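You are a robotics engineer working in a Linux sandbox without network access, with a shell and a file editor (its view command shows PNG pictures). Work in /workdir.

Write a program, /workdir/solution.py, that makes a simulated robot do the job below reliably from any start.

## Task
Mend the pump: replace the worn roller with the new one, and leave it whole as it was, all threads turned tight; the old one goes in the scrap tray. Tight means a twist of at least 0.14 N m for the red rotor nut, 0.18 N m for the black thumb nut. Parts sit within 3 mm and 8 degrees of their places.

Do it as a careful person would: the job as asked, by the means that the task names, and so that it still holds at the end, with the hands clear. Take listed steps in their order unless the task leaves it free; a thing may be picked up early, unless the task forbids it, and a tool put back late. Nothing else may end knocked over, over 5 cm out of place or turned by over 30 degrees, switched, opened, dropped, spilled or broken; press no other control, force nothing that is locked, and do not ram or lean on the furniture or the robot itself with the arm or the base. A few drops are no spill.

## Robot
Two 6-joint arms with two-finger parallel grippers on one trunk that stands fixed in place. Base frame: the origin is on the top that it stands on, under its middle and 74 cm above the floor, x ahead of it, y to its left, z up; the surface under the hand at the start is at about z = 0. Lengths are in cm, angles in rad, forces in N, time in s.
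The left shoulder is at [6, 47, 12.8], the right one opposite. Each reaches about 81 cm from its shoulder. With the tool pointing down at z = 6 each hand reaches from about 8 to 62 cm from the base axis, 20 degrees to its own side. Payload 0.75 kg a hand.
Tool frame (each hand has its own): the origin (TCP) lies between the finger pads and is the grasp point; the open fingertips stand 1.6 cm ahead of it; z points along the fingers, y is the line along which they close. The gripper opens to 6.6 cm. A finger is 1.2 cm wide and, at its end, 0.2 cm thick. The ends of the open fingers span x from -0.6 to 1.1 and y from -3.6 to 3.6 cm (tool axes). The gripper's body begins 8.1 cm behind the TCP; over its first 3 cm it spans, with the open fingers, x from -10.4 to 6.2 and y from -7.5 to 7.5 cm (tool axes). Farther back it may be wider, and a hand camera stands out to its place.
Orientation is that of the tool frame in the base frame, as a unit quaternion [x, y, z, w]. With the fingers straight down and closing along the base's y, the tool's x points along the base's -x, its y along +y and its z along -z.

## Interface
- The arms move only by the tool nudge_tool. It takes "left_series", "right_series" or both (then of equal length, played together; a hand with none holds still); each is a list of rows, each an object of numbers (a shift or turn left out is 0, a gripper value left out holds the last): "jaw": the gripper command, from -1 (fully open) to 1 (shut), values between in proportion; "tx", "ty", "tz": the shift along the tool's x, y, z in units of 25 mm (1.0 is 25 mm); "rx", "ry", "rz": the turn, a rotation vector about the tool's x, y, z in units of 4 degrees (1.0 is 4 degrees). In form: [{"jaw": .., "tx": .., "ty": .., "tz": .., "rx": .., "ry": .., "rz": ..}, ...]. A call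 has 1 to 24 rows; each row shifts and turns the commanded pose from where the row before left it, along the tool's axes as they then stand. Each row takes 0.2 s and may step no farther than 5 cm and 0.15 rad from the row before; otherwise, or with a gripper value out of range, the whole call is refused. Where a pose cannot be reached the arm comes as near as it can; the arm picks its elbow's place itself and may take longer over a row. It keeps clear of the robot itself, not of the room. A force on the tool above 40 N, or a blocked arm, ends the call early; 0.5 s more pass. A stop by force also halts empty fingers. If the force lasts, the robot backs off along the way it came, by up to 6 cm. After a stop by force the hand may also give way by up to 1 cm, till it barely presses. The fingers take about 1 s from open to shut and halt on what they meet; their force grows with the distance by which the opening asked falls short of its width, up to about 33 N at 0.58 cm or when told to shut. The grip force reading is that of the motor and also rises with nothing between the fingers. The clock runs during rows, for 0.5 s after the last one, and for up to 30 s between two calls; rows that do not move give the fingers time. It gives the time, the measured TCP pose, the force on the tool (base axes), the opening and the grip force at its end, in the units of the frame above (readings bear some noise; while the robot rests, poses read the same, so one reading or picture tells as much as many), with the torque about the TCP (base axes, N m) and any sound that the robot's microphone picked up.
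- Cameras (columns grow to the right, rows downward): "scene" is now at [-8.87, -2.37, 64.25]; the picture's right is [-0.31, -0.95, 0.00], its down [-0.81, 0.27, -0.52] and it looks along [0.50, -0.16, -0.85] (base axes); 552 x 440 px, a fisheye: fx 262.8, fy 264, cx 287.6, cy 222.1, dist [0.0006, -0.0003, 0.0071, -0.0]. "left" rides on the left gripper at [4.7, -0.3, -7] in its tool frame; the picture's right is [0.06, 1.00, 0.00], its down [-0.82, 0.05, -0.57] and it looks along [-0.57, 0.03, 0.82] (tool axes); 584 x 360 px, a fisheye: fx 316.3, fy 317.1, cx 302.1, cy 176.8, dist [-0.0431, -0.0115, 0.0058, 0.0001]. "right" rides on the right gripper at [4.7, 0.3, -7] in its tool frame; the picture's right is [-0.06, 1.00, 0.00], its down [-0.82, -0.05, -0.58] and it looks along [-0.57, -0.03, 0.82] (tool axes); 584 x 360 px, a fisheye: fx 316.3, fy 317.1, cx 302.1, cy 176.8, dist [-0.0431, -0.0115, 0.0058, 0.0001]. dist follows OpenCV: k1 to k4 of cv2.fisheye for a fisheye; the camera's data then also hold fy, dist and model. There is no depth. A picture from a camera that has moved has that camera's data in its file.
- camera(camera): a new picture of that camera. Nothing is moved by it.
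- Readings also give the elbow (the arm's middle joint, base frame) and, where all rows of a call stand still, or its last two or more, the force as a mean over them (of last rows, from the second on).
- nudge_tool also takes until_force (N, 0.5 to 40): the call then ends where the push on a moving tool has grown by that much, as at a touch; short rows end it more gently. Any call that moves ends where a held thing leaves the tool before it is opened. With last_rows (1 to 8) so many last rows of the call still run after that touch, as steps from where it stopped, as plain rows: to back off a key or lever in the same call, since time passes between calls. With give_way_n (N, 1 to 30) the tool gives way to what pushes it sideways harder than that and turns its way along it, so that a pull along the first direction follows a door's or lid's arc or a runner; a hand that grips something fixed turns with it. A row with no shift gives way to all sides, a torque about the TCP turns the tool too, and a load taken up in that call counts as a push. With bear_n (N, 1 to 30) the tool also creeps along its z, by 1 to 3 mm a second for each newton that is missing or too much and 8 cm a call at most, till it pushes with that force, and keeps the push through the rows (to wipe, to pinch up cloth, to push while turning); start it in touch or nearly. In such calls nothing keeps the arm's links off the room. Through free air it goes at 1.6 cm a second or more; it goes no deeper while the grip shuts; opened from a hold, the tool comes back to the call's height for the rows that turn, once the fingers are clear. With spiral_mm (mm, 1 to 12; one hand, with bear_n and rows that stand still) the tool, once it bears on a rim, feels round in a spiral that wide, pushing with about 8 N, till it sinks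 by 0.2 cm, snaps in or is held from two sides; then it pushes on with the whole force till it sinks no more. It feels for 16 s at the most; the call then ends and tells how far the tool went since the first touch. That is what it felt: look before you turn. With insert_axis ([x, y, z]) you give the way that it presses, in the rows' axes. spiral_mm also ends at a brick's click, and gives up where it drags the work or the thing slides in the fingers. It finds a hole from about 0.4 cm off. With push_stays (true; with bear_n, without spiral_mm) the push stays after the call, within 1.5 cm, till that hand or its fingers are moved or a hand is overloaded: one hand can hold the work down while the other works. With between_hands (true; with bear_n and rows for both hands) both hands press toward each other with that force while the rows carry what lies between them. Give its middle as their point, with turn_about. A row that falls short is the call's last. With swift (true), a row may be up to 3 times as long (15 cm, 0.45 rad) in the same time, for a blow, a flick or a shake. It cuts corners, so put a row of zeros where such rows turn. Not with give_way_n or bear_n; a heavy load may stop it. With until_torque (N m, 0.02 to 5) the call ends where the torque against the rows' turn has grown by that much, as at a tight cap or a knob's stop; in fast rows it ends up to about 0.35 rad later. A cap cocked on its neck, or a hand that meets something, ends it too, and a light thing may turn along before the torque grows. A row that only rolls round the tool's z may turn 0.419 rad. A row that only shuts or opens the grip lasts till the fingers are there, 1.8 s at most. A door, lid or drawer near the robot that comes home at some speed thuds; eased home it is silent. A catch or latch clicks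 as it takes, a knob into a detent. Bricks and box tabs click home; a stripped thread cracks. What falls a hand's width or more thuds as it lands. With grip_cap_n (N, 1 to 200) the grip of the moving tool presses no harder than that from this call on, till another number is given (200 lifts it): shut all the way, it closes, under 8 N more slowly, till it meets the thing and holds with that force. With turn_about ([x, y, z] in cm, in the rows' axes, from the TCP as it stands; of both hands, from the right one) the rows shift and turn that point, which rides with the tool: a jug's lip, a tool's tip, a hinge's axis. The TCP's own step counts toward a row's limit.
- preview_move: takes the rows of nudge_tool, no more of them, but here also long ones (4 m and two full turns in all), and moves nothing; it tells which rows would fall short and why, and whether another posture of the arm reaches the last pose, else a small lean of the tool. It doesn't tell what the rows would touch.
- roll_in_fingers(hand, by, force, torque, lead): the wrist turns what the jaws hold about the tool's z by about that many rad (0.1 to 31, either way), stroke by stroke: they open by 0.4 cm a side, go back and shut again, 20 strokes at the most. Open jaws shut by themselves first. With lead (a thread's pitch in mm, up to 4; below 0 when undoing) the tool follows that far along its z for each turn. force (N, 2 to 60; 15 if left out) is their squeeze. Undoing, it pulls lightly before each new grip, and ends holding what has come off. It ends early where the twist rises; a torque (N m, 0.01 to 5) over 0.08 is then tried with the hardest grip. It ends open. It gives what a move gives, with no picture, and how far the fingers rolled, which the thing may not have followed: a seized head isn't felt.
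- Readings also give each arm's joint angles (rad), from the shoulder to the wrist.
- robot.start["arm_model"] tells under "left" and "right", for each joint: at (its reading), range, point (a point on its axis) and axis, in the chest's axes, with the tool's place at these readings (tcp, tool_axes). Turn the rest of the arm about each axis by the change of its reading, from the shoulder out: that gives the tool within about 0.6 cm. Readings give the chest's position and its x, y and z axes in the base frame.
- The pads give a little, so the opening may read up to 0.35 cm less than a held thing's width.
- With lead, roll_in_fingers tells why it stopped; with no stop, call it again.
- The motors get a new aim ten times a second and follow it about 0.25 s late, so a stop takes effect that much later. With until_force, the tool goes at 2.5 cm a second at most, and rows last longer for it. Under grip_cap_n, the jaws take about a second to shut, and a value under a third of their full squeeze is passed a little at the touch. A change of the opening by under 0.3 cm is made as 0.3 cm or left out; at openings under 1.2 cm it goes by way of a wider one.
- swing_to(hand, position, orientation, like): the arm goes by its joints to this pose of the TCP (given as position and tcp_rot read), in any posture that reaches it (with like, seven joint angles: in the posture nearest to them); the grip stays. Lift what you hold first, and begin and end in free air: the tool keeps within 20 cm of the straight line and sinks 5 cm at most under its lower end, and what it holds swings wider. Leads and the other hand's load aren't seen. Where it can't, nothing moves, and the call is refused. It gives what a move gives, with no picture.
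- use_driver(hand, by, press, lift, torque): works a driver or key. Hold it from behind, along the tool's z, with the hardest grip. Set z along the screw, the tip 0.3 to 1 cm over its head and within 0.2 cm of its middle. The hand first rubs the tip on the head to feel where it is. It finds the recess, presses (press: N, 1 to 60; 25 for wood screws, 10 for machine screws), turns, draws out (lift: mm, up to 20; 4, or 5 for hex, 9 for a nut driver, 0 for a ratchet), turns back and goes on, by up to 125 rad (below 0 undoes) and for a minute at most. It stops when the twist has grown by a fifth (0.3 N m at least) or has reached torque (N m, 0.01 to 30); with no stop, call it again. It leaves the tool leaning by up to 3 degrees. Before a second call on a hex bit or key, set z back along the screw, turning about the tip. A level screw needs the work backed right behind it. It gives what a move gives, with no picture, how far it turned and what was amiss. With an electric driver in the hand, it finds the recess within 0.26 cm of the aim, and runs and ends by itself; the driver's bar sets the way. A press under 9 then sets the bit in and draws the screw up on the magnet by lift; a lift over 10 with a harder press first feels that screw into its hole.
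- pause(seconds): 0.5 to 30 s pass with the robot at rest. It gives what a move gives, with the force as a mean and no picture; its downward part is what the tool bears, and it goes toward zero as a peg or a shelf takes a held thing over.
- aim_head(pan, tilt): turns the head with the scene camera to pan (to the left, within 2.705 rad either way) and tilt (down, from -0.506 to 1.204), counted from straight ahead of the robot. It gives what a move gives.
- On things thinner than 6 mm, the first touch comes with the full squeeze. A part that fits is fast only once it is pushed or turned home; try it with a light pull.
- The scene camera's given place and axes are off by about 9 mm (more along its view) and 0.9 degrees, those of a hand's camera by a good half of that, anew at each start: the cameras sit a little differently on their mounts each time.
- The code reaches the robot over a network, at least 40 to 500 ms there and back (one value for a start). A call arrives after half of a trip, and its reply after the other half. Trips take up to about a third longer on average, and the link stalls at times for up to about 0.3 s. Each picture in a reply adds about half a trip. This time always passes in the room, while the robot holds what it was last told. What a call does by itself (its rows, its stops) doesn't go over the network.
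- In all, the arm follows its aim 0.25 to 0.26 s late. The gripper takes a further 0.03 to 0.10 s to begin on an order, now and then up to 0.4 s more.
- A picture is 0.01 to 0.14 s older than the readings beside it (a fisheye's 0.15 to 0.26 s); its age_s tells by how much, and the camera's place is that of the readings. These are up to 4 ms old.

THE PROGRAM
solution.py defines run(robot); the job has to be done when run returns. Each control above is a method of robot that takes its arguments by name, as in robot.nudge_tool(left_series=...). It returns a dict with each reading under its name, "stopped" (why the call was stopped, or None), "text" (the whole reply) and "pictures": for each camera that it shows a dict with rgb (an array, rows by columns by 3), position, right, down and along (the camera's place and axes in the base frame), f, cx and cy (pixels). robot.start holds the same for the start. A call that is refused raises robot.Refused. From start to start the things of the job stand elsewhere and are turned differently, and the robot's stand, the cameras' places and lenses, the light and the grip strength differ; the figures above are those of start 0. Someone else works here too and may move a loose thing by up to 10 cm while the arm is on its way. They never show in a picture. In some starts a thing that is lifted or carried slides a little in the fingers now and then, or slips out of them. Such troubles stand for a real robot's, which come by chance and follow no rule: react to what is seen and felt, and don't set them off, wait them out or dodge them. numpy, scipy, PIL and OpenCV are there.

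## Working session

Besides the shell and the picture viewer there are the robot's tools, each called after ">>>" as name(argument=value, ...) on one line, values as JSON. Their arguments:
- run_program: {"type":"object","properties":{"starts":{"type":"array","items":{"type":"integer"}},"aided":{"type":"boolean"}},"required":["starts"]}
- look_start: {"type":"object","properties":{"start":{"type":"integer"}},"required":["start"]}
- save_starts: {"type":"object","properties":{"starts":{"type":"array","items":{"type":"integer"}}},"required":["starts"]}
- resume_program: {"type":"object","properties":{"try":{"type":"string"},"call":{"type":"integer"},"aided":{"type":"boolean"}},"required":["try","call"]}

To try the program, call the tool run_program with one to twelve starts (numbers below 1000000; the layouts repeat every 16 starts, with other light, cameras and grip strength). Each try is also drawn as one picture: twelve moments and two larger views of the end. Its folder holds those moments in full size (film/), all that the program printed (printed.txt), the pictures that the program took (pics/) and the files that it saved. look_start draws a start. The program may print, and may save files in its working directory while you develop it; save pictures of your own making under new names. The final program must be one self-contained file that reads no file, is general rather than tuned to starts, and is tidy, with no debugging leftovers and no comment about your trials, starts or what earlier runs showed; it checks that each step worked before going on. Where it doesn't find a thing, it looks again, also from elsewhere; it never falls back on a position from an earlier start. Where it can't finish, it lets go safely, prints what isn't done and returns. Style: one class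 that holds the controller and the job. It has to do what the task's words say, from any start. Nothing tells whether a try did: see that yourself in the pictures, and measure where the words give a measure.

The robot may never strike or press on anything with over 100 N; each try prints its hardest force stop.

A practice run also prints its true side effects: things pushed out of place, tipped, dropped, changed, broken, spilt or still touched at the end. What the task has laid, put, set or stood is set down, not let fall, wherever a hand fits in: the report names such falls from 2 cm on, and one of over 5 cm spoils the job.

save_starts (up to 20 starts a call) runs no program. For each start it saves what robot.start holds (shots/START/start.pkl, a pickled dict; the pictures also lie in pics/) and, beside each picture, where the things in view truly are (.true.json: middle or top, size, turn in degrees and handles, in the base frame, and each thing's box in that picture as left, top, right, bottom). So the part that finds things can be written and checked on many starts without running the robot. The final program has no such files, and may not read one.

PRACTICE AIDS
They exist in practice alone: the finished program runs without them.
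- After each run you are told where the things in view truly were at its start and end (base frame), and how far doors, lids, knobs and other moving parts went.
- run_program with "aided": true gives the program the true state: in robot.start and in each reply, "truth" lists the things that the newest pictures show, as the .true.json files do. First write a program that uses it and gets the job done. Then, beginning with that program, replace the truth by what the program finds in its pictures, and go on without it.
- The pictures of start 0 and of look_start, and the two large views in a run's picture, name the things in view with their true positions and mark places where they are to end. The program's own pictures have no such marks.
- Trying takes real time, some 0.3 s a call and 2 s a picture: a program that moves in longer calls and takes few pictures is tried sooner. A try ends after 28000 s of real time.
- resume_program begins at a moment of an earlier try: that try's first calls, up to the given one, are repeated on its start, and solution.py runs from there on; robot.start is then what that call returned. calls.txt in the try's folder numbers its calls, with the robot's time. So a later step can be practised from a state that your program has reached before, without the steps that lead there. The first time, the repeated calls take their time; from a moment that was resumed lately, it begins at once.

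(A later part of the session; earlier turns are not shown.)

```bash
        place = self.sight_part(view, part, view.tool @ arm.grasp, spread)
        if place is None:
            slid = [view.tool @ pose([x, 0, 1.3 + z], [0, pivot, 0]) @ pose([0, 0, -1.3]) @ arm.grasp
                    for x in (-0.5, 0, 0.5) for z in (-0.5, 0, 0.5) for pivot in (-0.5, -0.2, 0, 0.2, 0.5)]
            place = self.sight_part(view, part, view.tool @ arm.grasp, 9 * spread, 12, slid)
        if place is None:
            arm.unsure = True
            raise RuntimeError(f"the {part.name} doesn't sit in the fingers as it should")
        arm.grasp, arm.unsure = inv(view.tool) @ place, False
        self.note("   grasp", np.round(10 * arm.grasp[:3, 3], 1), np.round(np.degrees(arm.grasp[:2, 2]), 1))  # DEV
        return place

    def lose(self, hand):
        arm = self.arms[hand]
        part, arm.holds = self.parts[arm.holds], None
        part.state, part.place = "lost", self.tool(hand) @ arm.grasp
        raise RuntimeError(f"the {part.name} slipped out of the fingers")

    def scene_view(self):
        view = make_view(self.robot.camera(camera="scene")["pictures"]["scene"])
        view.camera = self.scene_fix @ view.given
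        self.keep(view)  # DEV
        return view

    def bench_masks(self, view, height):
        """What a picture shows of the bench, without the pump, the robot and the leaflet."""
        masks = bench_map(without(view, self.pump_solids() + self.robot_solids()), height)
        before = apply(inv(self.leaflet), np.dstack([GRID, 0 * GRID[..., 0]]))
        before = (before[..., 0] < 0.3 * height) | grown(masks["bench"], 10) & (np.abs(before[..., 1]) > 15)
        return {name: mask & before for name, mask in masks.items()}

    def robot_solids(self):
        shift = inv(self.pump_pose())[:3, 3]
        feet = [cylinder(11.0, 0.0, 12.0, at=(3, side * 47)) for side in (-1, 1)]
        return set_at([cylinder(5.5, 0.0, 7.0), cylinder(3.0, 7.0, 40.0)] + feet, shift)
'''
s=s.replace("grasp=None, resting=False)","grasp=None, unsure=False,\n                resting=False)")
open(p,'w').write(s)
E
cat > src/e_job.py <<'E'

    # ------------------------------------------------------------ choosing poses

    def shoulder(self, hand):
        return apply(inv(self.pump_pose()), self.arms[hand].chain.points[0])[:2]

    def stretch(self, hand, place):
        return np.linalg.norm(np.asarray(place)[:2] - self.shoulder(hand))

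    def bearing(self, hand, place):
        """The yaw at which the wrist is in the middle of its range."""
        return np.arctan2(*(np.asarray(place)[:2] - self.shoulder(hand))[::-1])

    def nearer_hand(self, place):
        return min(HANDS, key=lambda hand: self.stretch(hand, place))

    def reaches(self, hand, goal):
        """Whether the arm can come down to this pose from the height of travel."""
        angles, miss = self.angles_for(hand, goal, least_bend=0.5)
        if miss > 0.05 or abs(wrapped(angles[5])) > ROLL_LIMIT:
            return False
        return self.angles_for(hand, raised(goal, TRAVEL_HEIGHT - goal[2, 3]), angles)[1] < 0.3

    def clearance(self, goal, opening, but=None):
        """How near the gripper comes to other things on its way down to this pose."""
        points = apply(goal, gripper_points(opening))
        lowest = points[points[:, 2] > goal[2, 3] + 1.0, 2].min(), points[gripper_points(opening)[:, 2] < -5.5, 2].min()
        things = [(self.pump_solids() + self.robot_solids(), np.eye(4))]
        things += [(part.solids[:1], part.place) for part in self.parts.values()
                   if part.state == "loose" and part.place is not None and part is not but]
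        if self.tray is not None and but is not self.parts["worn roller"]:
            things.append((TRAY, self.tray))
        gaps = [distance(solid, apply(inv(place), points)).min() for solids, place in things for solid in solids]
        board = apply(inv(self.leaflet), points)
        return min(*gaps, min(lowest), (0.87 * (0.55 * board[:, 2] - board[:, 0]) + np.maximum(np.abs(board[:, 1]) - 30, 0)).min())

    def choose(self, options, opening=None, but=None):
        """The cheapest of some (cost, hand, pose) that is in reach and, given an opening, clear."""
        rated = []
        for cost, hand, goal in options:
            if self.stretch(hand, goal[:3, 3]) > 70:
                continue
            roll = wrapped(self.bearing(hand, goal[:3, 3]) - yaw_of(goal))
            cost += 0.1 * abs(roll - self.angles(hand)[5] * self.arms[hand].chain.sense) + 0.1 * abs(roll)
            room = 9.0 if opening is None else self.clearance(goal, opening, but)
            if room > -0.2:
                rated.append((cost + 3 * max(1.5 - room, 0) ** 2, hand, goal))
        for _, hand, goal in sorted(rated, key=lambda option: option[0]):
            if self.reaches(hand, goal):
                return hand, goal
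        return None, None

    def grasps(self, part, place, hand):
        """Ways to take an upright part from the bench; those that suit this hand's next step cost least."""
        return [((0 if other == hand else 6) + (6 + 4 * abs(lean) if lean else 0), other, grasp_at(part, place, yaw, lean))
                for other in HANDS for lean in (LEANS[:1] if part.period and self.stretch(other, place[:3, 3]) < 50 else LEANS)
                for yaw in part.yaws]

    def placings(self, hand, place, keep_yaw=False):
        """The tool's poses that bring what it holds to this place, turned in any way that looks the same."""
        arm = self.arms[hand]
        period = self.parts[arm.holds].period
        yaws = np.arange(0, 2 * np.pi - 0.1, period) if period else ANY_YAW
        return [(5.0 * (keep_yaw and yaw != 0), hand, rolled(place, yaw) @ inv(arm.grasp)) for yaw in yaws]

    # ------------------------------------------------------------ getting about

    def travel(self, hand, goal, opening=None):
        """Goes up, across and down, once the other arm is out of the way."""
        self.rest(HANDS[hand == "left"])
        self.cross(hand, goal, opening)

    def cross(self, hand, goal, opening=None):
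        now = self.tool(hand)
        if apart(now, goal) < 1.5 and np.linalg.norm(gap(now, goal)[3:]) < 0.25:
            poses = [raised(goal, now[2, 3] - goal[2, 3])] * bool(now[2, 3] > goal[2, 3] + 1)
        else:
            poses = [raised(frame, TRAVEL_HEIGHT - frame[2, 3]) for frame in (now, goal) if frame[2, 3] < TRAVEL_HEIGHT - 0.3]
        for _ in range(2):
            if self.move(hand, *poses, goal, jaw=opening, pace=3.5):
                return
            poses = poses[-1:] if apart(self.tool(hand), goal) > 1.5 else []

    def rest(self, hand):
        if not self.arms[hand].resting:
            place = apply(inv(self.pump_pose()), [24, 39 if hand == "left" else -39, 21])
            self.cross(hand, pointing_down(place))
            self.arms[hand].resting = True

    def look_from(self, hand, place, yaw):
        """A picture from over this place, or from as near to it as the arm comes."""
        away = np.asarray(place[:2]) - self.shoulder(hand)
        place = np.r_[self.shoulder(hand) + away * min(1, (61.5 - 0.45 * place[2]) / np.linalg.norm(away)), place[2]]
        self.travel(hand, pointing_down(place, yaw), None if self.arms[hand].holds else FULL_OPENING)
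        return self.picture(hand)

    # ------------------------------------------------------------ finding things

    def find_pump(self):
        for hand in HANDS:
            self.rest(hand)
        for pan, down in HEAD_AIMS:
            self.call("aim_head", pan=pan, tilt=down)
            view = self.scene_view()
            fits = [match(view, self.pump_solids(), pose(patch[:3, 3]), scatter(2, 2, 0.7, 0.012, 0.012, 0.03), 10)
                    for patch in patches(bench_map(view, 12.0), "amber", self.parts["guard"].area)]
            best = max(fits, key=lambda found: found.count, default=None)
            self.note("pump", best and (best.count, best.share, best.place[:3, 3]), view=view, fit=best)  # DEV
            if best and best.count > 80 and best.share > 0.5:
                self.errors[:2] = (inv(self.scene_fix) @ best.place)[:2, 3]
                view.camera = inv(best.placed)
                self.scene_fix = view.camera @ inv(view.given)
                foot = leaflet_foot(bench_map(without(view, self.pump_solids()), 0.0))
                self.leaflet = self.leaflet if foot is None else foot
                self.sight_tray(view)
                self.note("leaflet", foot is not None and (foot[0, 3], np.degrees(heading(foot))), "tray", self.tray is not None and self.tray[:2, 3])  # DEV
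                return
        raise RuntimeError("the pump isn't to be seen")

    def calibrate(self, hand):
        """Learns an arm's errors from the fingers and from the pump, seen from several sides."""
        side = 1 if hand == "left" else -1
        before = self.errors.copy(), self.spread.copy()
        lift, seen = self.setbacks * 1.0, 0
        for x, y, z, yaw in ((-8, 5, 21, 0.0), (-3, 4, 19, 0.0), (-5, 8, 18, -0.8), (-1, 9, 18, -1.4), (-3, 5, 19, 0.5)):
            view = self.look_from(hand, [x - lift, side * y, z + lift + 1.5 * (not seen)], side * yaw)
            if not self.arms[hand].mounted:
                self.arms[hand].mounted = self.learn_mount(view)
            seen += self.sight_pump(view, 16 if seen else 60)
        if seen < 4 or not self.arms[hand].mounted:
            (self.errors, self.spread), self.arms[hand].local, self.arms[hand].mounted = before, np.eye(4), False
            raise RuntimeError(f"the {hand} hand's camera doesn't make out the pump")

    def sight_tray(self, view):
        found = patches(self.bench_masks(view, 2.0), "yellow", 90.0)
        if found:
            self.tray = found[0] if self.tray is None else min(found, key=lambda patch: apart(patch, self.tray))
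        return bool(found)

    def survey(self):
        """Pictures of the bench from one place after another."""
        for hand in HANDS:
            self.rest(hand)
        yield self.scene_view()
        for x, y in ((5, 0), (4, -18), (4, 18), (-9, -12), (-9, 12), (-20, -18), (-20, 18), (-8, -30)):
            hand = self.nearer_hand([x, y])
            yield self.look_from(hand, [x, y + (4 if hand == "left" else -4), TRAVEL_HEIGHT + 0.5], 0.0)

    def patches_of(self, view, part, near):
        """Where a picture shows something like this part, nearest first."""
        others = [other.place for other in self.parts.values()
                  if other is not part and other.state == "loose" and other.place is not None]
        found = patches(self.bench_masks(view, 0.7 * part.height), part.colour, part.area)
        found = [patch for patch in found if all(apart(patch, other) > 1.5 for other in others)]
        turns = [wrapped(heading(patch) - heading(near), np.pi) * (part.name == "guard") for patch in found]
        found = [pose(patch[:3, 3], UP * (heading(near) + turn)) for patch, turn in zip(found, turns)]
        return sorted(found, key=lambda patch: apart(patch, near))

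    def likely_places(self, part):
        near, tried = np.eye(4) if part.place is None else part.place, []
        if part.state == "loose" and part.place is not None:
            yield part.place
        part.place = None
        for view in self.survey():
            for patch in self.patches_of(view, part, near)[:3]:
                if sum(apart(patch, other) < 2 for other in tried) < 2:
                    tried.append(patch)
                    yield patch

    def find(self, part, hand):
        """Brings a hand over a loose part, and measures where the part stands."""
        for guess in self.likely_places(part):
            taker, goal = self.choose(self.grasps(part, guess, hand), self.room_for(part), part)
            self.note(" guess", part.name, guess[:2, 3], taker)  # DEV
            if taker is None:
                continue
            self.travel(taker, raised(goal, 7), FULL_OPENING)
            view = self.picture(taker)
            for patch in self.patches_of(view, part, guess)[:2]:
                starts = [patch @ pose([0, step, 0]) for step in (-3, -1.5, 1.5, 3)] * (part.name == "guard")
                place = self.sight_part(view, part, patch, scatter(1.5, 1.5, 0.3, 0.008, 0.008, 0.1), 14, starts)
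                if place is not None:
                    part.state, part.place = "loose", place
                    return
        raise RuntimeError(f"the {part.name} isn't to be found")

    def free_place(self, hand, hands):
        """The tool's pose to set what it holds down on clear bench, within easy reach of these hands."""
        part = self.parts[self.arms[hand].holds]
        view = self.scene_view()
        self.sight_tray(view)
        room = cv2.distanceTransform(self.bench_masks(view, 0.0)["bench"].astype(np.uint8), cv2.DIST_L2, 5) * CELL
        if part.name == "guard":
            room = np.min([np.roll(room, int(step / CELL), 1) for step in (-4, 0, 4)], 0)
        spots, room, now = GRID[::4, ::4].reshape(-1, 2), room[::4, ::4].ravel(), self.tool(hand)[:2, 3]
        stretches = np.array([np.linalg.norm(spots - self.shoulder(other), axis=1) for other in {hand, *hands}])
        costs = np.linalg.norm(spots - now, axis=1) + 5 * np.maximum(part.width / 2 + 4.5 - room, 0) + np.maximum(spots[:, 0], 0)
        if len(hands) == 1:
            costs += 2 * np.maximum(14 - np.abs(spots[:, 1] + self.errors[1]), 0)
        good = (room > part.width / 2 + 1.5) & (stretches.max(0) < 53) & (stretches.min(0) > 22)
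        for index in np.flatnonzero(good)[np.argsort(costs[good])][:60:3]:
            place = pose([*spots[index], 0])
            goal = self.choose(self.placings(hand, place, part.name == "guard"), self.room_for(part))[1]
            if goal is not None and self.clearance(goal, self.room_for(part)) > 1.0:
                return goal
        raise RuntimeError(f"there is no room for the {part.name}")

    # ------------------------------------------------------------ taking and putting down

    def room_for(self, part):
        """The opening with which the fingers pass round a part."""
        return min(part.width + 1.3, FULL_OPENING)

    def holder(self, part):
        return next((hand for hand in HANDS if self.arms[hand].holds == part.name), None)

    def grip(self, hand, part):
        if abs(self.set_jaw(hand, 0, grip_cap_n=200) - part.width) > 0.4:
            self.set_jaw(hand, self.room_for(part))
            raise RuntimeError(f"the fingers missed the {part.name}")

    def take(self, hand, part):
        arm = self.arms[hand]
        arm.holds, arm.grasp, arm.unsure, part.state = part.name, inv(self.tool(hand)) @ part.place, False, "held"

    def let_go(self, hand, state):
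        arm = self.arms[hand]
        part = self.parts[arm.holds]
        self.ease(hand)
        part.state, part.place, arm.holds = state, self.tool(hand) @ arm.grasp, None
        self.set_jaw(hand, min(part.width + 1.0, FULL_OPENING))

    def close_in(self, hand, part, aim, spread):
        """Lowers the open fingers round a part, measuring it on the way; aim gives the pose for its place."""
        for height in (2.5, 0.0):
            goal = raised(aim(part.place), height)
            self.move(hand, goal, jaw=self.room_for(part), pace=1.0)
            view = self.picture(hand)
            place = self.sight_part(view, part, part.place, spread)
            if place is None and height:
                raise RuntimeError(f"the {part.name} is no longer where it was")
            part.place = part.place if place is None else place
        goal = aim(part.place)
        for _ in range(3):
            error = gap(self.tool(hand), goal)
            self.note("   close", np.round(10 * error[:3], 1), np.round(np.degrees(error[3:]), 1))  # DEV
            if -0.2 < error[2] < 0.3:
                break
            self.move(hand, raised(goal, 0.5 * error[2]), pace=0.5)
        self.trim(hand, goal, within=0.12, tries=3)

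    def pick_up(self, part, hand):
        """Takes a loose part from the bench, with this hand if it can, and tells which hand has it."""
        self.find(part, hand)
        hand, goal = self.choose(self.grasps(part, part.place, hand), self.room_for(part), part)
        if hand is None:
            raise RuntimeError(f"the fingers can't get at the {part.name}")
        if apart(self.tool(hand), goal) > 1.5 or np.linalg.norm(gap(self.tool(hand), goal)[3:]) > 0.25:
            self.travel(hand, raised(goal, 6), self.room_for(part))
            place = self.sight_part(self.picture(hand), part, part.place, scatter(1, 1, 0.3, 0.008, 0.008, 0.05), 24)
            part.place = part.place if place is None else place
        upright = pose(part.place[:3, 3], UP * heading(part.place))
        relative = inv(upright) @ pose(goal[:3, 3] + part.place[:3, 3] - upright[:3, 3], goal[:3, :3])
        yaw, lean = yaw_of(goal) - heading(part.place), np.arcsin(np.clip(goal[2, 0], -1, 1)) * -1
        self.close_in(hand, part, lambda place: grasp_at(part, place, yaw, lean), scatter(0.4, 0.4, 0.3, 0.008, 0.008, 0.03))
        self.grip(hand, part)
        self.take(hand, part)
        self.move(hand, raised(self.tool(hand), 3), pace=1.5)
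        self.check_load(self.picture(hand))
        return hand

    def lower(self, hand, goal, state):
        """Sets what the hand holds down, where the tool has this pose, and draws the hand up."""
        arm = self.arms[hand]
        place = goal @ arm.grasp
        if not arm.unsure:
            self.check_load(self.picture(hand))
        goal = place @ inv(arm.grasp)
        self.move(hand, raised(goal, 1.5), pace=1.5)
        for depth in (0.35, 0.8):
            self.move(hand, raised(goal, -depth), pace=0.4)
            self.note("   lowered", np.round(10 * gap(goal, self.tool(hand))[:3], 1), self.reading[hand + "_ft_force"])  # DEV
            if self.tool(hand)[2, 3] < goal[2, 3] + 0.1:
                break
        self.let_go(hand, state)
        self.move(hand, raised(self.tool(hand), 5), pace=1.5)

    def set_aside(self, part, *hands):
        """Puts a held part on the bench, where these hands can take it."""
        hand = self.holder(part)
        goal = self.free_place(hand, hands or [hand])
        self.travel(hand, raised(goal, 4))
        self.lower(hand, goal, "loose")
        part.place = pose([*part.place[:2, 3], 0], UP * heading(part.place))

    def fetch(self, part, hand):
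        """Sees to it that this hand holds the part, straight and by its middle."""
        for _ in range(4):
            holder = self.holder(part) or self.pick_up(part, hand)
            arm = self.arms[holder]
            off = abs(arm.grasp[0, 3] - part.ahead)
            if holder == hand and not arm.unsure and tilt(arm.grasp) > np.pi - 0.1 and off < (0.3 if part.tight else 0.7):
                return
            self.set_aside(part, holder, hand) if holder != hand else self.set_aside(part)
        raise RuntimeError(f"the {hand} hand gets no good hold of the {part.name}")

    # ------------------------------------------------------------ work on the pump

    def hand_for(self, part):
        return self.nearer_hand(part.seat[:3, 3])

    def yaws_at_pump(self, part):
        return np.array([0.0, np.pi]) if "roller" in part.name else part.yaws

    def reach_for(self, part, hand):
        """Puts the open fingers round a part that is on the pump."""
        options = [(abs(wrapped(yaw)) * 0.5, hand, grasp_at(part, part.seat, yaw)) for yaw in self.yaws_at_pump(part)]
        goal = self.choose(options)[1]
        if goal is None:
            raise RuntimeError(f"the {hand} arm can't reach the {part.name}")
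        self.travel(hand, raised(goal, 4), self.room_for(part))
        view = self.picture(hand)
        self.sight_pump(view)
        place = self.sight_part(view, part, part.place, scatter(0.05, 0.05, 0.3, 0.01, 0.01, 0.01))
        part.place = part.place if place is None else place
        goal = grasp_at(part, raised(part.seat, part.place[2, 3] - part.seat[2, 3]), yaw_of(goal) - heading(part.seat))
        self.trim(hand, raised(goal, self.tool(hand)[2, 3] - goal[2, 3]), within=0.15, tries=3)
        self.move(hand, goal, pace=1.0)
        for _ in range(3):
            error = gap(self.tool(hand), goal)
            self.note("   close", np.round(10 * error[:3], 1), np.round(np.degrees(error[3:]), 1))  # DEV
            if -0.2 < error[2] < 0.3:
                break
            self.move(hand, raised(goal, 0.5 * error[2]), pace=0.5)
        self.trim(hand, goal, within=0.1, tries=4)

    def stroke(self, hand, part, way, **options):
        """Winds the open fingers back, grips the nut and turns it by nearly a whole turn."""
        if way * self.angles(hand)[5] * self.arms[hand].chain.sense > 0.3 - ROLL_LIMIT:
            self.twirl(hand, -way * ROLL_LIMIT, part.width + 1.1)
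        return self.twirl(hand, way * ROLL_LIMIT, 0, **options)

    def take_off(self, part):
        """Takes a part off the pump, unscrewing it if it is a nut."""
        hand = self.hand_for(part)
        self.reach_for(part, hand)
        if part.tight:
            turns = (part.seat[2, 3] + THREAD - part.place[2, 3]) / PITCH
            for _ in range(max(int(np.ceil((turns + 0.2) * np.pi / ROLL_LIMIT)), 2)):
                self.stroke(hand, part, -1, grip_cap_n=24)
            part.place = raised(part.seat, THREAD)
        self.grip(hand, part)
        self.take(hand, part)
        start = self.tool(hand)
        try:
            self.move(hand, raised(start, 1.6), pace=0.5)
            free = self.check_load(self.picture(hand))[2, 3] > part.place[2, 3] + 0.5
        except RuntimeError:
            free = False
        if not free:
            self.arms[hand].holds, part.state, part.place = None, "fitted", start @ inv(start) @ part.seat
            self.ease(hand)
            self.set_jaw(hand, self.room_for(part))
            raise RuntimeError(f"the {part.name} hasn't come off")
        self.move(hand, raised(start, part.entry + 1.2), raised(start, TRAVEL_HEIGHT - start[2, 3]), pace=1.5)

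    def seat_of(self, part):
        """Where a part comes to rest when it is put on: a nut on its thread's start."""
        if "roller" in part.name:
            return self.rotor @ rolled(np.eye(4), (self.worn_pin - 2) * np.pi / 2) @ pose([-PIN_CIRCLE, 0, 6.2])
        return self.rotor @ part.seat if part.name == "disc" else raised(part.seat, THREAD if part.tight else 0.0)

    def pose_to_fit(self, part, hand):
        grasp, seat = self.arms[hand].grasp, self.seat_of(part)
        if part.period:
            return self.choose(self.placings(hand, seat, True))[1]
        yaws = [self.bearing(hand, seat[:3, 3]) + ROLL_LIMIT - 0.2] if part.tight else heading(seat) + self.yaws_at_pump(part)
        level = yaw_of(inv(grasp))
        return self.choose([(index, hand, pose(seat[:3, 3], UP * (yaw - level)) @ inv(grasp)) for index, yaw in enumerate(yaws)])[1]

    def put_on(self, part, hand):
        """Slips a held part over its pin or pins, and keeps hold of it."""
        arm = self.arms[hand]
        rest = part.entry - (THREAD if part.tight else 0.0)
        for height in (rest + 3.0, rest + 0.7):
            goal = self.pose_to_fit(part, hand)
            if goal is None:
                arm.unsure = True
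                raise RuntimeError(f"the {hand} arm can't fit the {part.name} as it holds it")
            self.travel(hand, raised(goal, height))
            view = self.picture(hand)
            self.check_load(view)
            self.sight_pump(view)
            if height > rest + 1 and part.name in ("disc", "new roller"):
                self.sight_rotor(view, self.worn_pin if part.name == "new roller" else None)
        goal, hole = self.pose_to_fit(part, hand), arm.grasp[:3, 3]
        self.trim(hand, raised(goal, self.tool(hand)[2, 3] - goal[2, 3]), hole, within=0.04 if "roller" in part.name else 0.08, tries=6)
        for height in ([rest - 0.7] if "roller" in part.name else []) + [-0.4]:
            self.move(hand, raised(goal, height), pace=0.25 if height > 0 or rest < 1 else 0.4)
            place = self.check_load(self.picture(hand))
            seat = self.seat_of(part)
            self.note("   put", np.round(10 * (place - seat)[:3, 3], 1), "tilt", round(np.degrees(tilt(place)), 1), self.reading[hand + "_ft_force"])  # DEV
            if place[2, 3] - seat[2, 3] > (rest - 0.2 if height > 0 else 0.22) or apart(place, seat) > 0.25 or tilt(place) > 0.12:
                self.move(hand, raised(self.tool(hand), seat[2, 3] + rest + 1.5 - place[2, 3]), pace=1.0)
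                raise RuntimeError(f"the {part.name} didn't go on")

    def is_seated(self, part, hand):
        """Draws the open hand up and looks whether a part sits in its place."""
        self.move(hand, raised(self.tool(hand), 4.0), pace=1.5)
        view = self.picture(hand)
        seat = part.seat if part.tight else self.seat_of(part)
        place = self.sight_part(view, part, seat, scatter(0.15, 0.15, 0.3, 0.03, 0.03, 0.03))
        if place is not None:
            part.place = place
            self.note("   seated", np.round(10 * (place - seat)[:3, 3], 1))  # DEV
        return place is not None and np.linalg.norm((place - seat)[:3, 3]) < 0.25

    def screw_down(self, part, hand):
        self.dev_screw(part, hand)  # DEV

    # ------------------------------------------------------------ the steps of the job

    def remove(self, part):
        if part.state == "fitted":
            self.take_off(part)
        if part.state == "held":
            self.set_aside(part)

    def find_worn_roller(self):
        hand = self.hand_for(self.parts["disc"])
        view = self.look_from(hand, [-2.0 - self.setbacks, 0, 15.5], 0.0)
        self.sight_pump(view)
        if not self.sight_rotor(view, search=True):
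            raise RuntimeError("the rollers aren't to be made out")
        rings = np.array([[[*(pin + 0.62 * PINS[k] / PIN_CIRCLE), 8.4] for k in range(4)] for pin in PINS])
        rgb = np.median(sample(view.rgb, pixels_of(view, apply(self.rotor, rings))), axis=1)
        brown = (rgb[:, 0] - rgb[:, 2]) / (rgb.sum(1) + 30)
        self.note("   brown", brown)  # DEV
        if brown.max() < np.median(brown) + 0.08:
            raise RuntimeError("none of the rollers looks worn")
        self.worn_pin = int(np.argmax(brown))
        worn = self.parts["worn roller"]
        worn.seat = worn.place = self.parts["new roller"].seat = self.seat_of(worn)

    def scrap(self, part):
        """Takes the worn roller off its pin and sets it down in the tray."""
        if part.state == "fitted":
            self.take_off(part)
        if not self.sight_tray(self.scene_view()) and self.setbacks and not any(map(self.sight_tray, self.survey())):
            raise RuntimeError("the scrap tray isn't to be seen")
        if self.tray is None:
            raise RuntimeError("the scrap tray isn't to be seen")
        hand = self.nearer_hand(self.tray[:3, 3])
        if self.holder(part) != hand or self.arms[hand].unsure:
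            self.fetch(part, hand)
        for height in (12.0, 6.0):
            goal = self.choose(self.placings(hand, raised(self.tray, TRAY_FLOOR)), part.width + 1.0, part)[1]
            if goal is None:
                raise RuntimeError("the scrap tray is out of reach")
            self.travel(hand, raised(goal, height))
            if height > 10 and not self.sight_tray(self.past_load(self.picture(hand))):
                raise RuntimeError("the scrap tray is no longer where it was")
        self.lower(hand, goal, "scrapped")

    def refit(self, part):
        hand = self.hand_for(part)
        if part.state != "fitted":
            self.fetch(part, hand)
            self.put_on(part, hand)
            if part.tight:
                self.screw_down(part, hand)
            else:
                self.let_go(hand, "fitted")
        if not self.is_seated(part, hand):
            raise RuntimeError(f"the {part.name} doesn't sit in its place")

    def steps(self):
        parts = list(self.parts.values())
        *covers, worn, new = parts
        steps = [("find the pump", self.find_pump)]
        steps += [(f"calibrate the {hand} arm", self.calibrate, hand) for hand in HANDS[::-1]]
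        steps += [(f"take off the {part.name}", self.remove, part) for part in covers]
        steps += [("find the worn roller", self.find_worn_roller), ("scrap the worn roller", self.scrap, worn)]
        return steps + [(f"fit the {part.name}", self.refit, part) for part in [new, *covers[::-1]]]

    def attempt(self, title, step, *arguments):
        for self.setbacks in range(TRIES):
            try:
                self.tag = title; self.note("==", title, self.setbacks, "t", self.reading["time"])  # DEV
                step(*arguments)
                return True
            except (RuntimeError, self.robot.Refused) as trouble:
                print(f"{title}: {trouble}")
                self.note("!!", trouble)  # DEV
        return False

    def mend(self):
        steps = self.steps()
        while steps and self.attempt(*steps[0]):
            steps.pop(0)
            self.step_done(len(steps))  # DEV
        for hand in HANDS:
            self.attempt(f"clear the {hand} hand", self.rest, hand)
        print("Not done: " + "; ".join(step[0] for step in steps) if steps else "The pump is mended.")
E
python3 - <<'E'
p='/workdir/src/d_ctrl.py'; s=open(p).read()
s=s.replace('''    def learn_mount(self, hand):
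        """Finds how the camera sits on the hand from the fingers' outline."""
        view = self.picture(hand)
        view.hidden[:] = 0
        return self.learn(lambda errors: inv(self.mount(hand, errors)), hand, view,
                          lambda eye: finger_outline(view.opening), np.diag([0.01] * 3 + [0.001] * 3) ** 2,
                          span=40, least=(75, 0.75)) is not None
''','''    def learn_mount(self, view):
        """Finds how the camera sits on the hand from the fingers' outline."""
        bare = SimpleNamespace(**{**vars(view), "hidden": 0 * view.hidden})
        placed = self.learn(lambda errors: inv(self.mount(view.hand, errors)), view.hand, bare,
                            lambda eye: finger_outline(view.opening), scatter(0.01, 0.01, 0.01, 0.001, 0.001, 0.001),
                            span=40, least=(75, 0.75))
        self.place_view(view)
        return placed is not None
''')
s=s.replace('''        self.place_view(view)
        view.opening = self.opening(hand)
        from_tool = inv(self.mount(hand))
''','''        view.opening = self.opening(hand)
        self.place_view(view)
        self.keep(view)  # DEV
        return view

    def place_view(self, view):
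        view.tool = self.modelled(view.hand, view.read, self.errors) @ self.arms[view.hand].local
        view.camera = view.tool @ self.mount(view.hand)
        from_tool, view.hidden = inv(self.mount(view.hand)), 0 * view.hidden
''')
a=s.index("        self.keep(view)  # DEV\n        return view\n\n    def place_view(self, view):\n        view.tool = self.modelled(view.hand, view.read, self.errors) @ self.arms[view.hand].local\n        view.camera = view.tool @ self.mount(view.hand)\n\n")
s=s[:a]+"\n"+s[a:].split("view.camera = view.tool @ self.mount(view.hand)\n\n",1)[1]
s=s.replace("                resting=False)","                mounted=False, resting=False)").replace("        self.worn_pin = None\n","        self.worn_pin = None\n        self.setbacks = 0\n")
open(p,'w').write(s)
p='/workdir/dev/hooks.py'; s=open(p).read()
s=s.replace("fitted=set(self.fitted),","states={n:(p.state,p.place) for n,p in self.parts.items()},")
a=s.index('def aided_start'); b=s.index('import base64')
s=s[:a]+s[b:]
s=s.replace("np.array(t['centre'])-m.c0","np.array(t['centre'])-np.r_[np.round((m.errors[:2]-[29.7,3])/5)*5+[29.7,3],0]")
s+='''
def _done(self,left):
    self.left=left; checkpoint(self,f'{left:02d}')
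PumpMender.step_done=_done
_steps=PumpMender.steps
PumpMender.steps=lambda self:_steps(self)[-getattr(self,'left',99):] if getattr(self,'left',99) else []
'''
open(p,'w').write(s)
E
cat > dev/e10.py <<'E'
def dev_screw(m,part,h):
    m.loud=True; m.arms[h].holds=None; part.state='fitted'; part.place=m.tool(h)@m.arms[h].grasp
    def look():
        p=m.sight_part(m.picture(h),part,part.place,scatter(.1,.1,.2,.02,.02,.01))
        if p is not None: part.place=p
        return part.place[2,3]-part.seat[2,3]
    for k in range(10):
        m.stroke(h,part,1,grip_cap_n=15,until_torque=.12); st=m.reading['stopped']; z=look()
        if st and z<.1: break
    if part.name=='rotor nut':
        for k in range(6):
            m.twirl(h,m.angles(h)[5]*m.arms[h].chain.sense+.03+.01*k,0,grip_cap_n=200); m.note('roll',m.angles(h)[5],m.aim(h)[5])
        truth(m,'red rotor','steel')
    else:
        m.call('roll_in_fingers',hand=h,by=2.0,force=25,torque=.3,lead=1.0); m.arms[h].command=None; look()
    m.set_jaw(h,4); m.loud=False
PumpMender.dev_screw=dev_screw
def run(robot): dev_run(robot,lambda m:m.mend())
E
sh dev/mk.sh e10; cat > dev/t12.py <<'E'
from ov import *
class R:
    Refused=KeyError
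    def __init__(s,st): s.start=st
    def camera(s,camera): return s.start
    def aim_head(s,**k): return s.start
PumpMender.note=lambda s,*a,view=None,fit=None: print(*a,end=' | ')
PumpMender.keep=lambda s,v:None
PumpMender.rest=lambda s,h:None
import time
for i in range(16):
    v=S(i); m=PumpMender(R(v.start)); t=time.time()
    print(i,end=' ')
    try: m.find_pump()
    except RuntimeError as e: print(e); continue
    c=np.array(v.T['amber pump guard']['centre'][:2]); L=v.T.get('leaflet')
    print('err',m.errors[:2]-c,'tray',np.array(v.T['scrap tray']['centre'][:2])-c,L and (round(L['centre'][0]-9.65-c[0]+np.tan(np.radians(L['yaw']+90))*(L['centre'][1]-c[1]),1),L['yaw']+90),end=' ')
    p=m.parts['new roller']; pl=pose([*(np.array(v.T['roller']['centre'][:2])-c),0]) if 'roller' in v.T else None
    if pl is not None:
        h,g=m.choose(m.grasps(p,pl,m.hand_for(p)),3.0,p)
        print(h,g is not None and (round(np.degrees(yaw_of(g))),round(np.degrees(np.pi-tilt(g))),round(m.clearance(g,3.0,p),1)),end=' ')
    print('%.1fs'%(time.time()-t))
E
cd dev; python3 t12.py | sed 's/np.float64//g; s/array//g' | sed -E 's/([0-9]\.[0-9]{2})[0-9]+/\1/g'
```

```text
Traceback (most recent call last):
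  File "/workdir/dev/t12.py", line 1, in <module>
    from ov import *
  File "/workdir/dev/ov.py", line 2, in <module>
    for f in sorted(glob.glob('/workdir/src/[a-z]_*.py')): exec(compile(open(f).read(),f,'exec'),globals())
                                                                ~~~~~~~^^^^^^^^^^^^^^^^^^^^^^^^^
  File "/workdir/src/e_job.py", line 4
    def shoulder(self, hand):
IndentationError: unexpected indent
```

```bash
cd /workdir; ls; ls src dev runs; wc -l src/*.py; cat dev/ov.py; cat dev/mk.sh; cat dev/hooks.py
```

```text
dev
pics
runs
shots
solution.py
src
start0
view
dev:
base.py
cam.py
e10.py
e2.py
e3.py
e4.py
e5.py
e6.py
e7.py
e8.py
e9.py
hooks.py
kin.py
m.py
mk.sh
mont.py
ov.py
poses.pkl
t1.py
t10.py
t11.py
t12.py
t2.py
t3.py
t4.py
t5.py
t6.py
t7.py
t8.py
t9.py
trk.py

runs:
002_start0
003_start0
004_start14
004_start7
005_start7
006_start14
007_start1
008_start1
009_start1
010_start1

src:
a_geom.py
b_vision.py
c_parts.py
d_ctrl.py
e_job.py
  142 src/a_geom.py
  371 src/b_vision.py
   97 src/c_parts.py
  362 src/d_ctrl.py
  504 src/e_job.py
 1476 total
import pickle,sys,glob,os,numpy as np,cv2
for f in sorted(glob.glob('/workdir/src/[a-z]_*.py')): exec(compile(open(f).read(),f,'exec'),globals())
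sys.path.insert(0,'/workdir/dev'); from m import mont
np.set_printoptions(precision=2,suppress=True,linewidth=200)
_L={}
def LOG(run):
    if run not in _L: _L[run]=pickle.load(open(glob.glob(f'/workdir/runs/{run}*')[0]+'/log.pkl','rb'))
    return _L[run]
def V(run,i):
    e=LOG(run)[i]; v=make_view(e['pic']); v.camera=e['camera']; v.tool=e['tool']; v.hand=e['hand']; v.e=e; v.raw=e['rgb']
    v.hidden=np.unpackbits(e['hidden'])[:v.hidden.size].reshape(v.hidden.shape)*255
    if v.hand!='scene': v.opening=e['reading'][v.hand+'_gripper_width']
    return v
def circ(c,r,n=40,a0=0,a1=2*np.pi):
    a=np.linspace(a0,a1,n); return np.c_[c[0]+r*np.cos(a),c[1]+r*np.sin(a),c[2]+0*a]
def crop(v,centre,half,sc,curves=(),pts=(),gain=1):
    c=np.round(pixels_of(v,np.array([centre],float))[0]).astype(int) if len(centre)==3 else np.array(centre,int)
    M=np.array([[sc,0,-(c[0]-half)*sc],[0,sc,-(c[1]-half)*sc]],float)
    im=cv2.warpAffine(np.clip(v.raw*float(gain),0,255).astype(np.uint8),M,(2*half*sc,2*half*sc),flags=cv2.INTER_CUBIC)
    for cu in curves:
        for p in pixels_of(v,cu)*sc+M[:,2]: cv2.circle(im,tuple(np.round(p).astype(int).tolist()),1,(0,255,0),-1)
    for P,col in pts:
        for p in P*sc+M[:,2]: cv2.circle(im,tuple(np.round(p).astype(int).tolist()),1,col,-1)
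    return im
import json
def S(i,cam='scene'):
    s=pickle.load(open(f'/workdir/shots/{i}/start.pkl','rb')); v=make_view(s['pictures'][cam]); v.camera=v.given; v.raw=s['pictures'][cam]['rgb']; v.start=s; v.hand=cam; v.T={}
    for f in glob.glob(f'/workdir/shots/{i}/pics/*.true.json'):
        d=json.load(open(f)); d=d['things'] if isinstance(d,dict) and 'things' in d else d
        for t in d:
            if 'centre' in t and not (t['name']=='roller' and t['centre'][2]>3): v.T[t['name']]=t
    return v
cd /workdir; cat src/[a-z]_*.py dev/hooks.py dev/$1.py > solution.py
if [ -n "$2" ]; then echo "STATE='$(cat $2)'" >> solution.py; fi
python3 -c "import ast;ast.parse(open('/workdir/solution.py').read())"

# ---- DEV hooks
import pickle, traceback, time
np.set_printoptions(precision=2, suppress=True, linewidth=200)
_SKIP=('time','left_','right_','chest','head pan','left joints allow','right joints allow')
def _note(self,*a,view=None,fit=None):
    if view is not None and fit is not None and hasattr(fit,'debug') and hasattr(view,'index'):
        self.log[view.index].setdefault('fits',[]).append(fit.debug)
        self.log[view.index]['camera_after']=None
    if view is not None and hasattr(view,'index'): a=a+(f'#{view.index}',)
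    print(f'[{self.ncall}]',*a,file=self.out,flush=True)
def _keep(self,view):
    view.index=len(self.log)
    self.log.append(dict(pic=self._pic,view=view,tag=self.tag,states={n:(p.state,p.place) for n,p in self.parts.items()},errors=self.errors.copy(),reading={k:v for k,v in self.reading.items() if k not in('pictures','truth','text','arm_model')},truth=self._truth,holds={h:(a.holds,a.grasp) for h,a in self.arms.items()}))
class Spy:
    def __init__(s,robot): s._r=robot; s.m=None; s.start=robot.start; s.Refused=robot.Refused
    def __getattr__(s,k):
        f=getattr(s._r,k)
        def g(**kw):
            r=f(**kw); m=s.m; m.ncall+=1
            if k=='camera': m._pic=r['pictures'][kw['camera']]; m._truth=r.get('truth'); return r
            ex=' | '.join(l for l in r['text'].split('\n') if not l.startswith(_SKIP))
            h=kw.get('hand') or ('left' if 'left_series' in kw else 'right')
            opts={a:b for a,b in kw.items() if not a.endswith('_series') and a!='hand'}
            if k!='swing_to' and h+'_position' in r and (opts or ex or r['stopped'] or m.loud):
                m.reading=r
                m.note('  >',k,h,opts,'t',r['time'],'at',m.tool(h)[:3,3],'F',r[h+'_ft_force'],'Tz',r[h+'_torque'][2],'w',r[h+'_gripper_width'],r[h+'_grasp_force'],r['stopped'] or '',ex)
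            return r
        return g
PumpMender.note=_note; PumpMender.keep=_keep
def dev_run(robot,job):
    spy=Spy(robot); m=PumpMender(spy); spy.m=m; m.out=open('out.txt','w'); m.log=[]; m.ncall=getattr(m,'ncall',0); m.tag=''; m.loud=False
    try: job(m)
    except Exception: traceback.print_exc(file=m.out); print(traceback.format_exc()[-600:])
    finally:
        checkpoint(m,'end')
        for e in m.log:
            v=e.pop('view'); e['camera']=getattr(v,'camera',None); e['tool']=getattr(v,'tool',None); e['hand']=getattr(v,'hand','scene'); e['hidden']=np.packbits(v.hidden>0); e['rgb']=e['pic']['rgb']
        pickle.dump(m.log,open('log.pkl','wb')); m.note('errors',m.errors[:3],np.degrees(m.errors[3:11]),m.errors[11:14],np.degrees(m.errors[17:25]),m.errors[25:28],'leads',[np.round(1000*a.leads).astype(int).tolist() for a in m.arms.values()]); m.out.close()
def truth(m,*names):
    T=m.robot.camera(camera='scene').get('truth') or []
    for t in T:
        if 'centre' in t and any(n in t['name'] for n in names): m.note('   TRUE',t['name'],np.array(t['centre'])-np.r_[np.round((m.errors[:2]-[29.7,3])/5)*5+[29.7,3],0],'yaw',t['yaw'],'tilt',t['tilt'],t['size'],t['foot_top_z'])
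import base64, zlib
def checkpoint(m,name):
    st={k:v for k,v in vars(m).items() if k not in('robot','reading','out','log','_pic','_truth')}
    open(f'state_{name}.txt','w').write(base64.b64encode(zlib.compress(pickle.dumps(st))).decode()); m.note('CHECKPOINT',name,'after call',m.ncall)
_init=PumpMender.__init__
def _init2(self,robot):
    if 'STATE' in globals():
        self.robot=robot; self.reading=robot.start; vars(self).update(pickle.loads(zlib.decompress(base64.b64decode(STATE))))
    else: _init(self,robot)
PumpMender.__init__=_init2

def _done(self,left):
    self.left=left; checkpoint(self,f'{left:02d}')
PumpMender.step_done=_done
_steps=PumpMender.steps
PumpMender.steps=lambda self:_steps(self)[-getattr(self,'left',99):] if getattr(self,'left',99) else []
```

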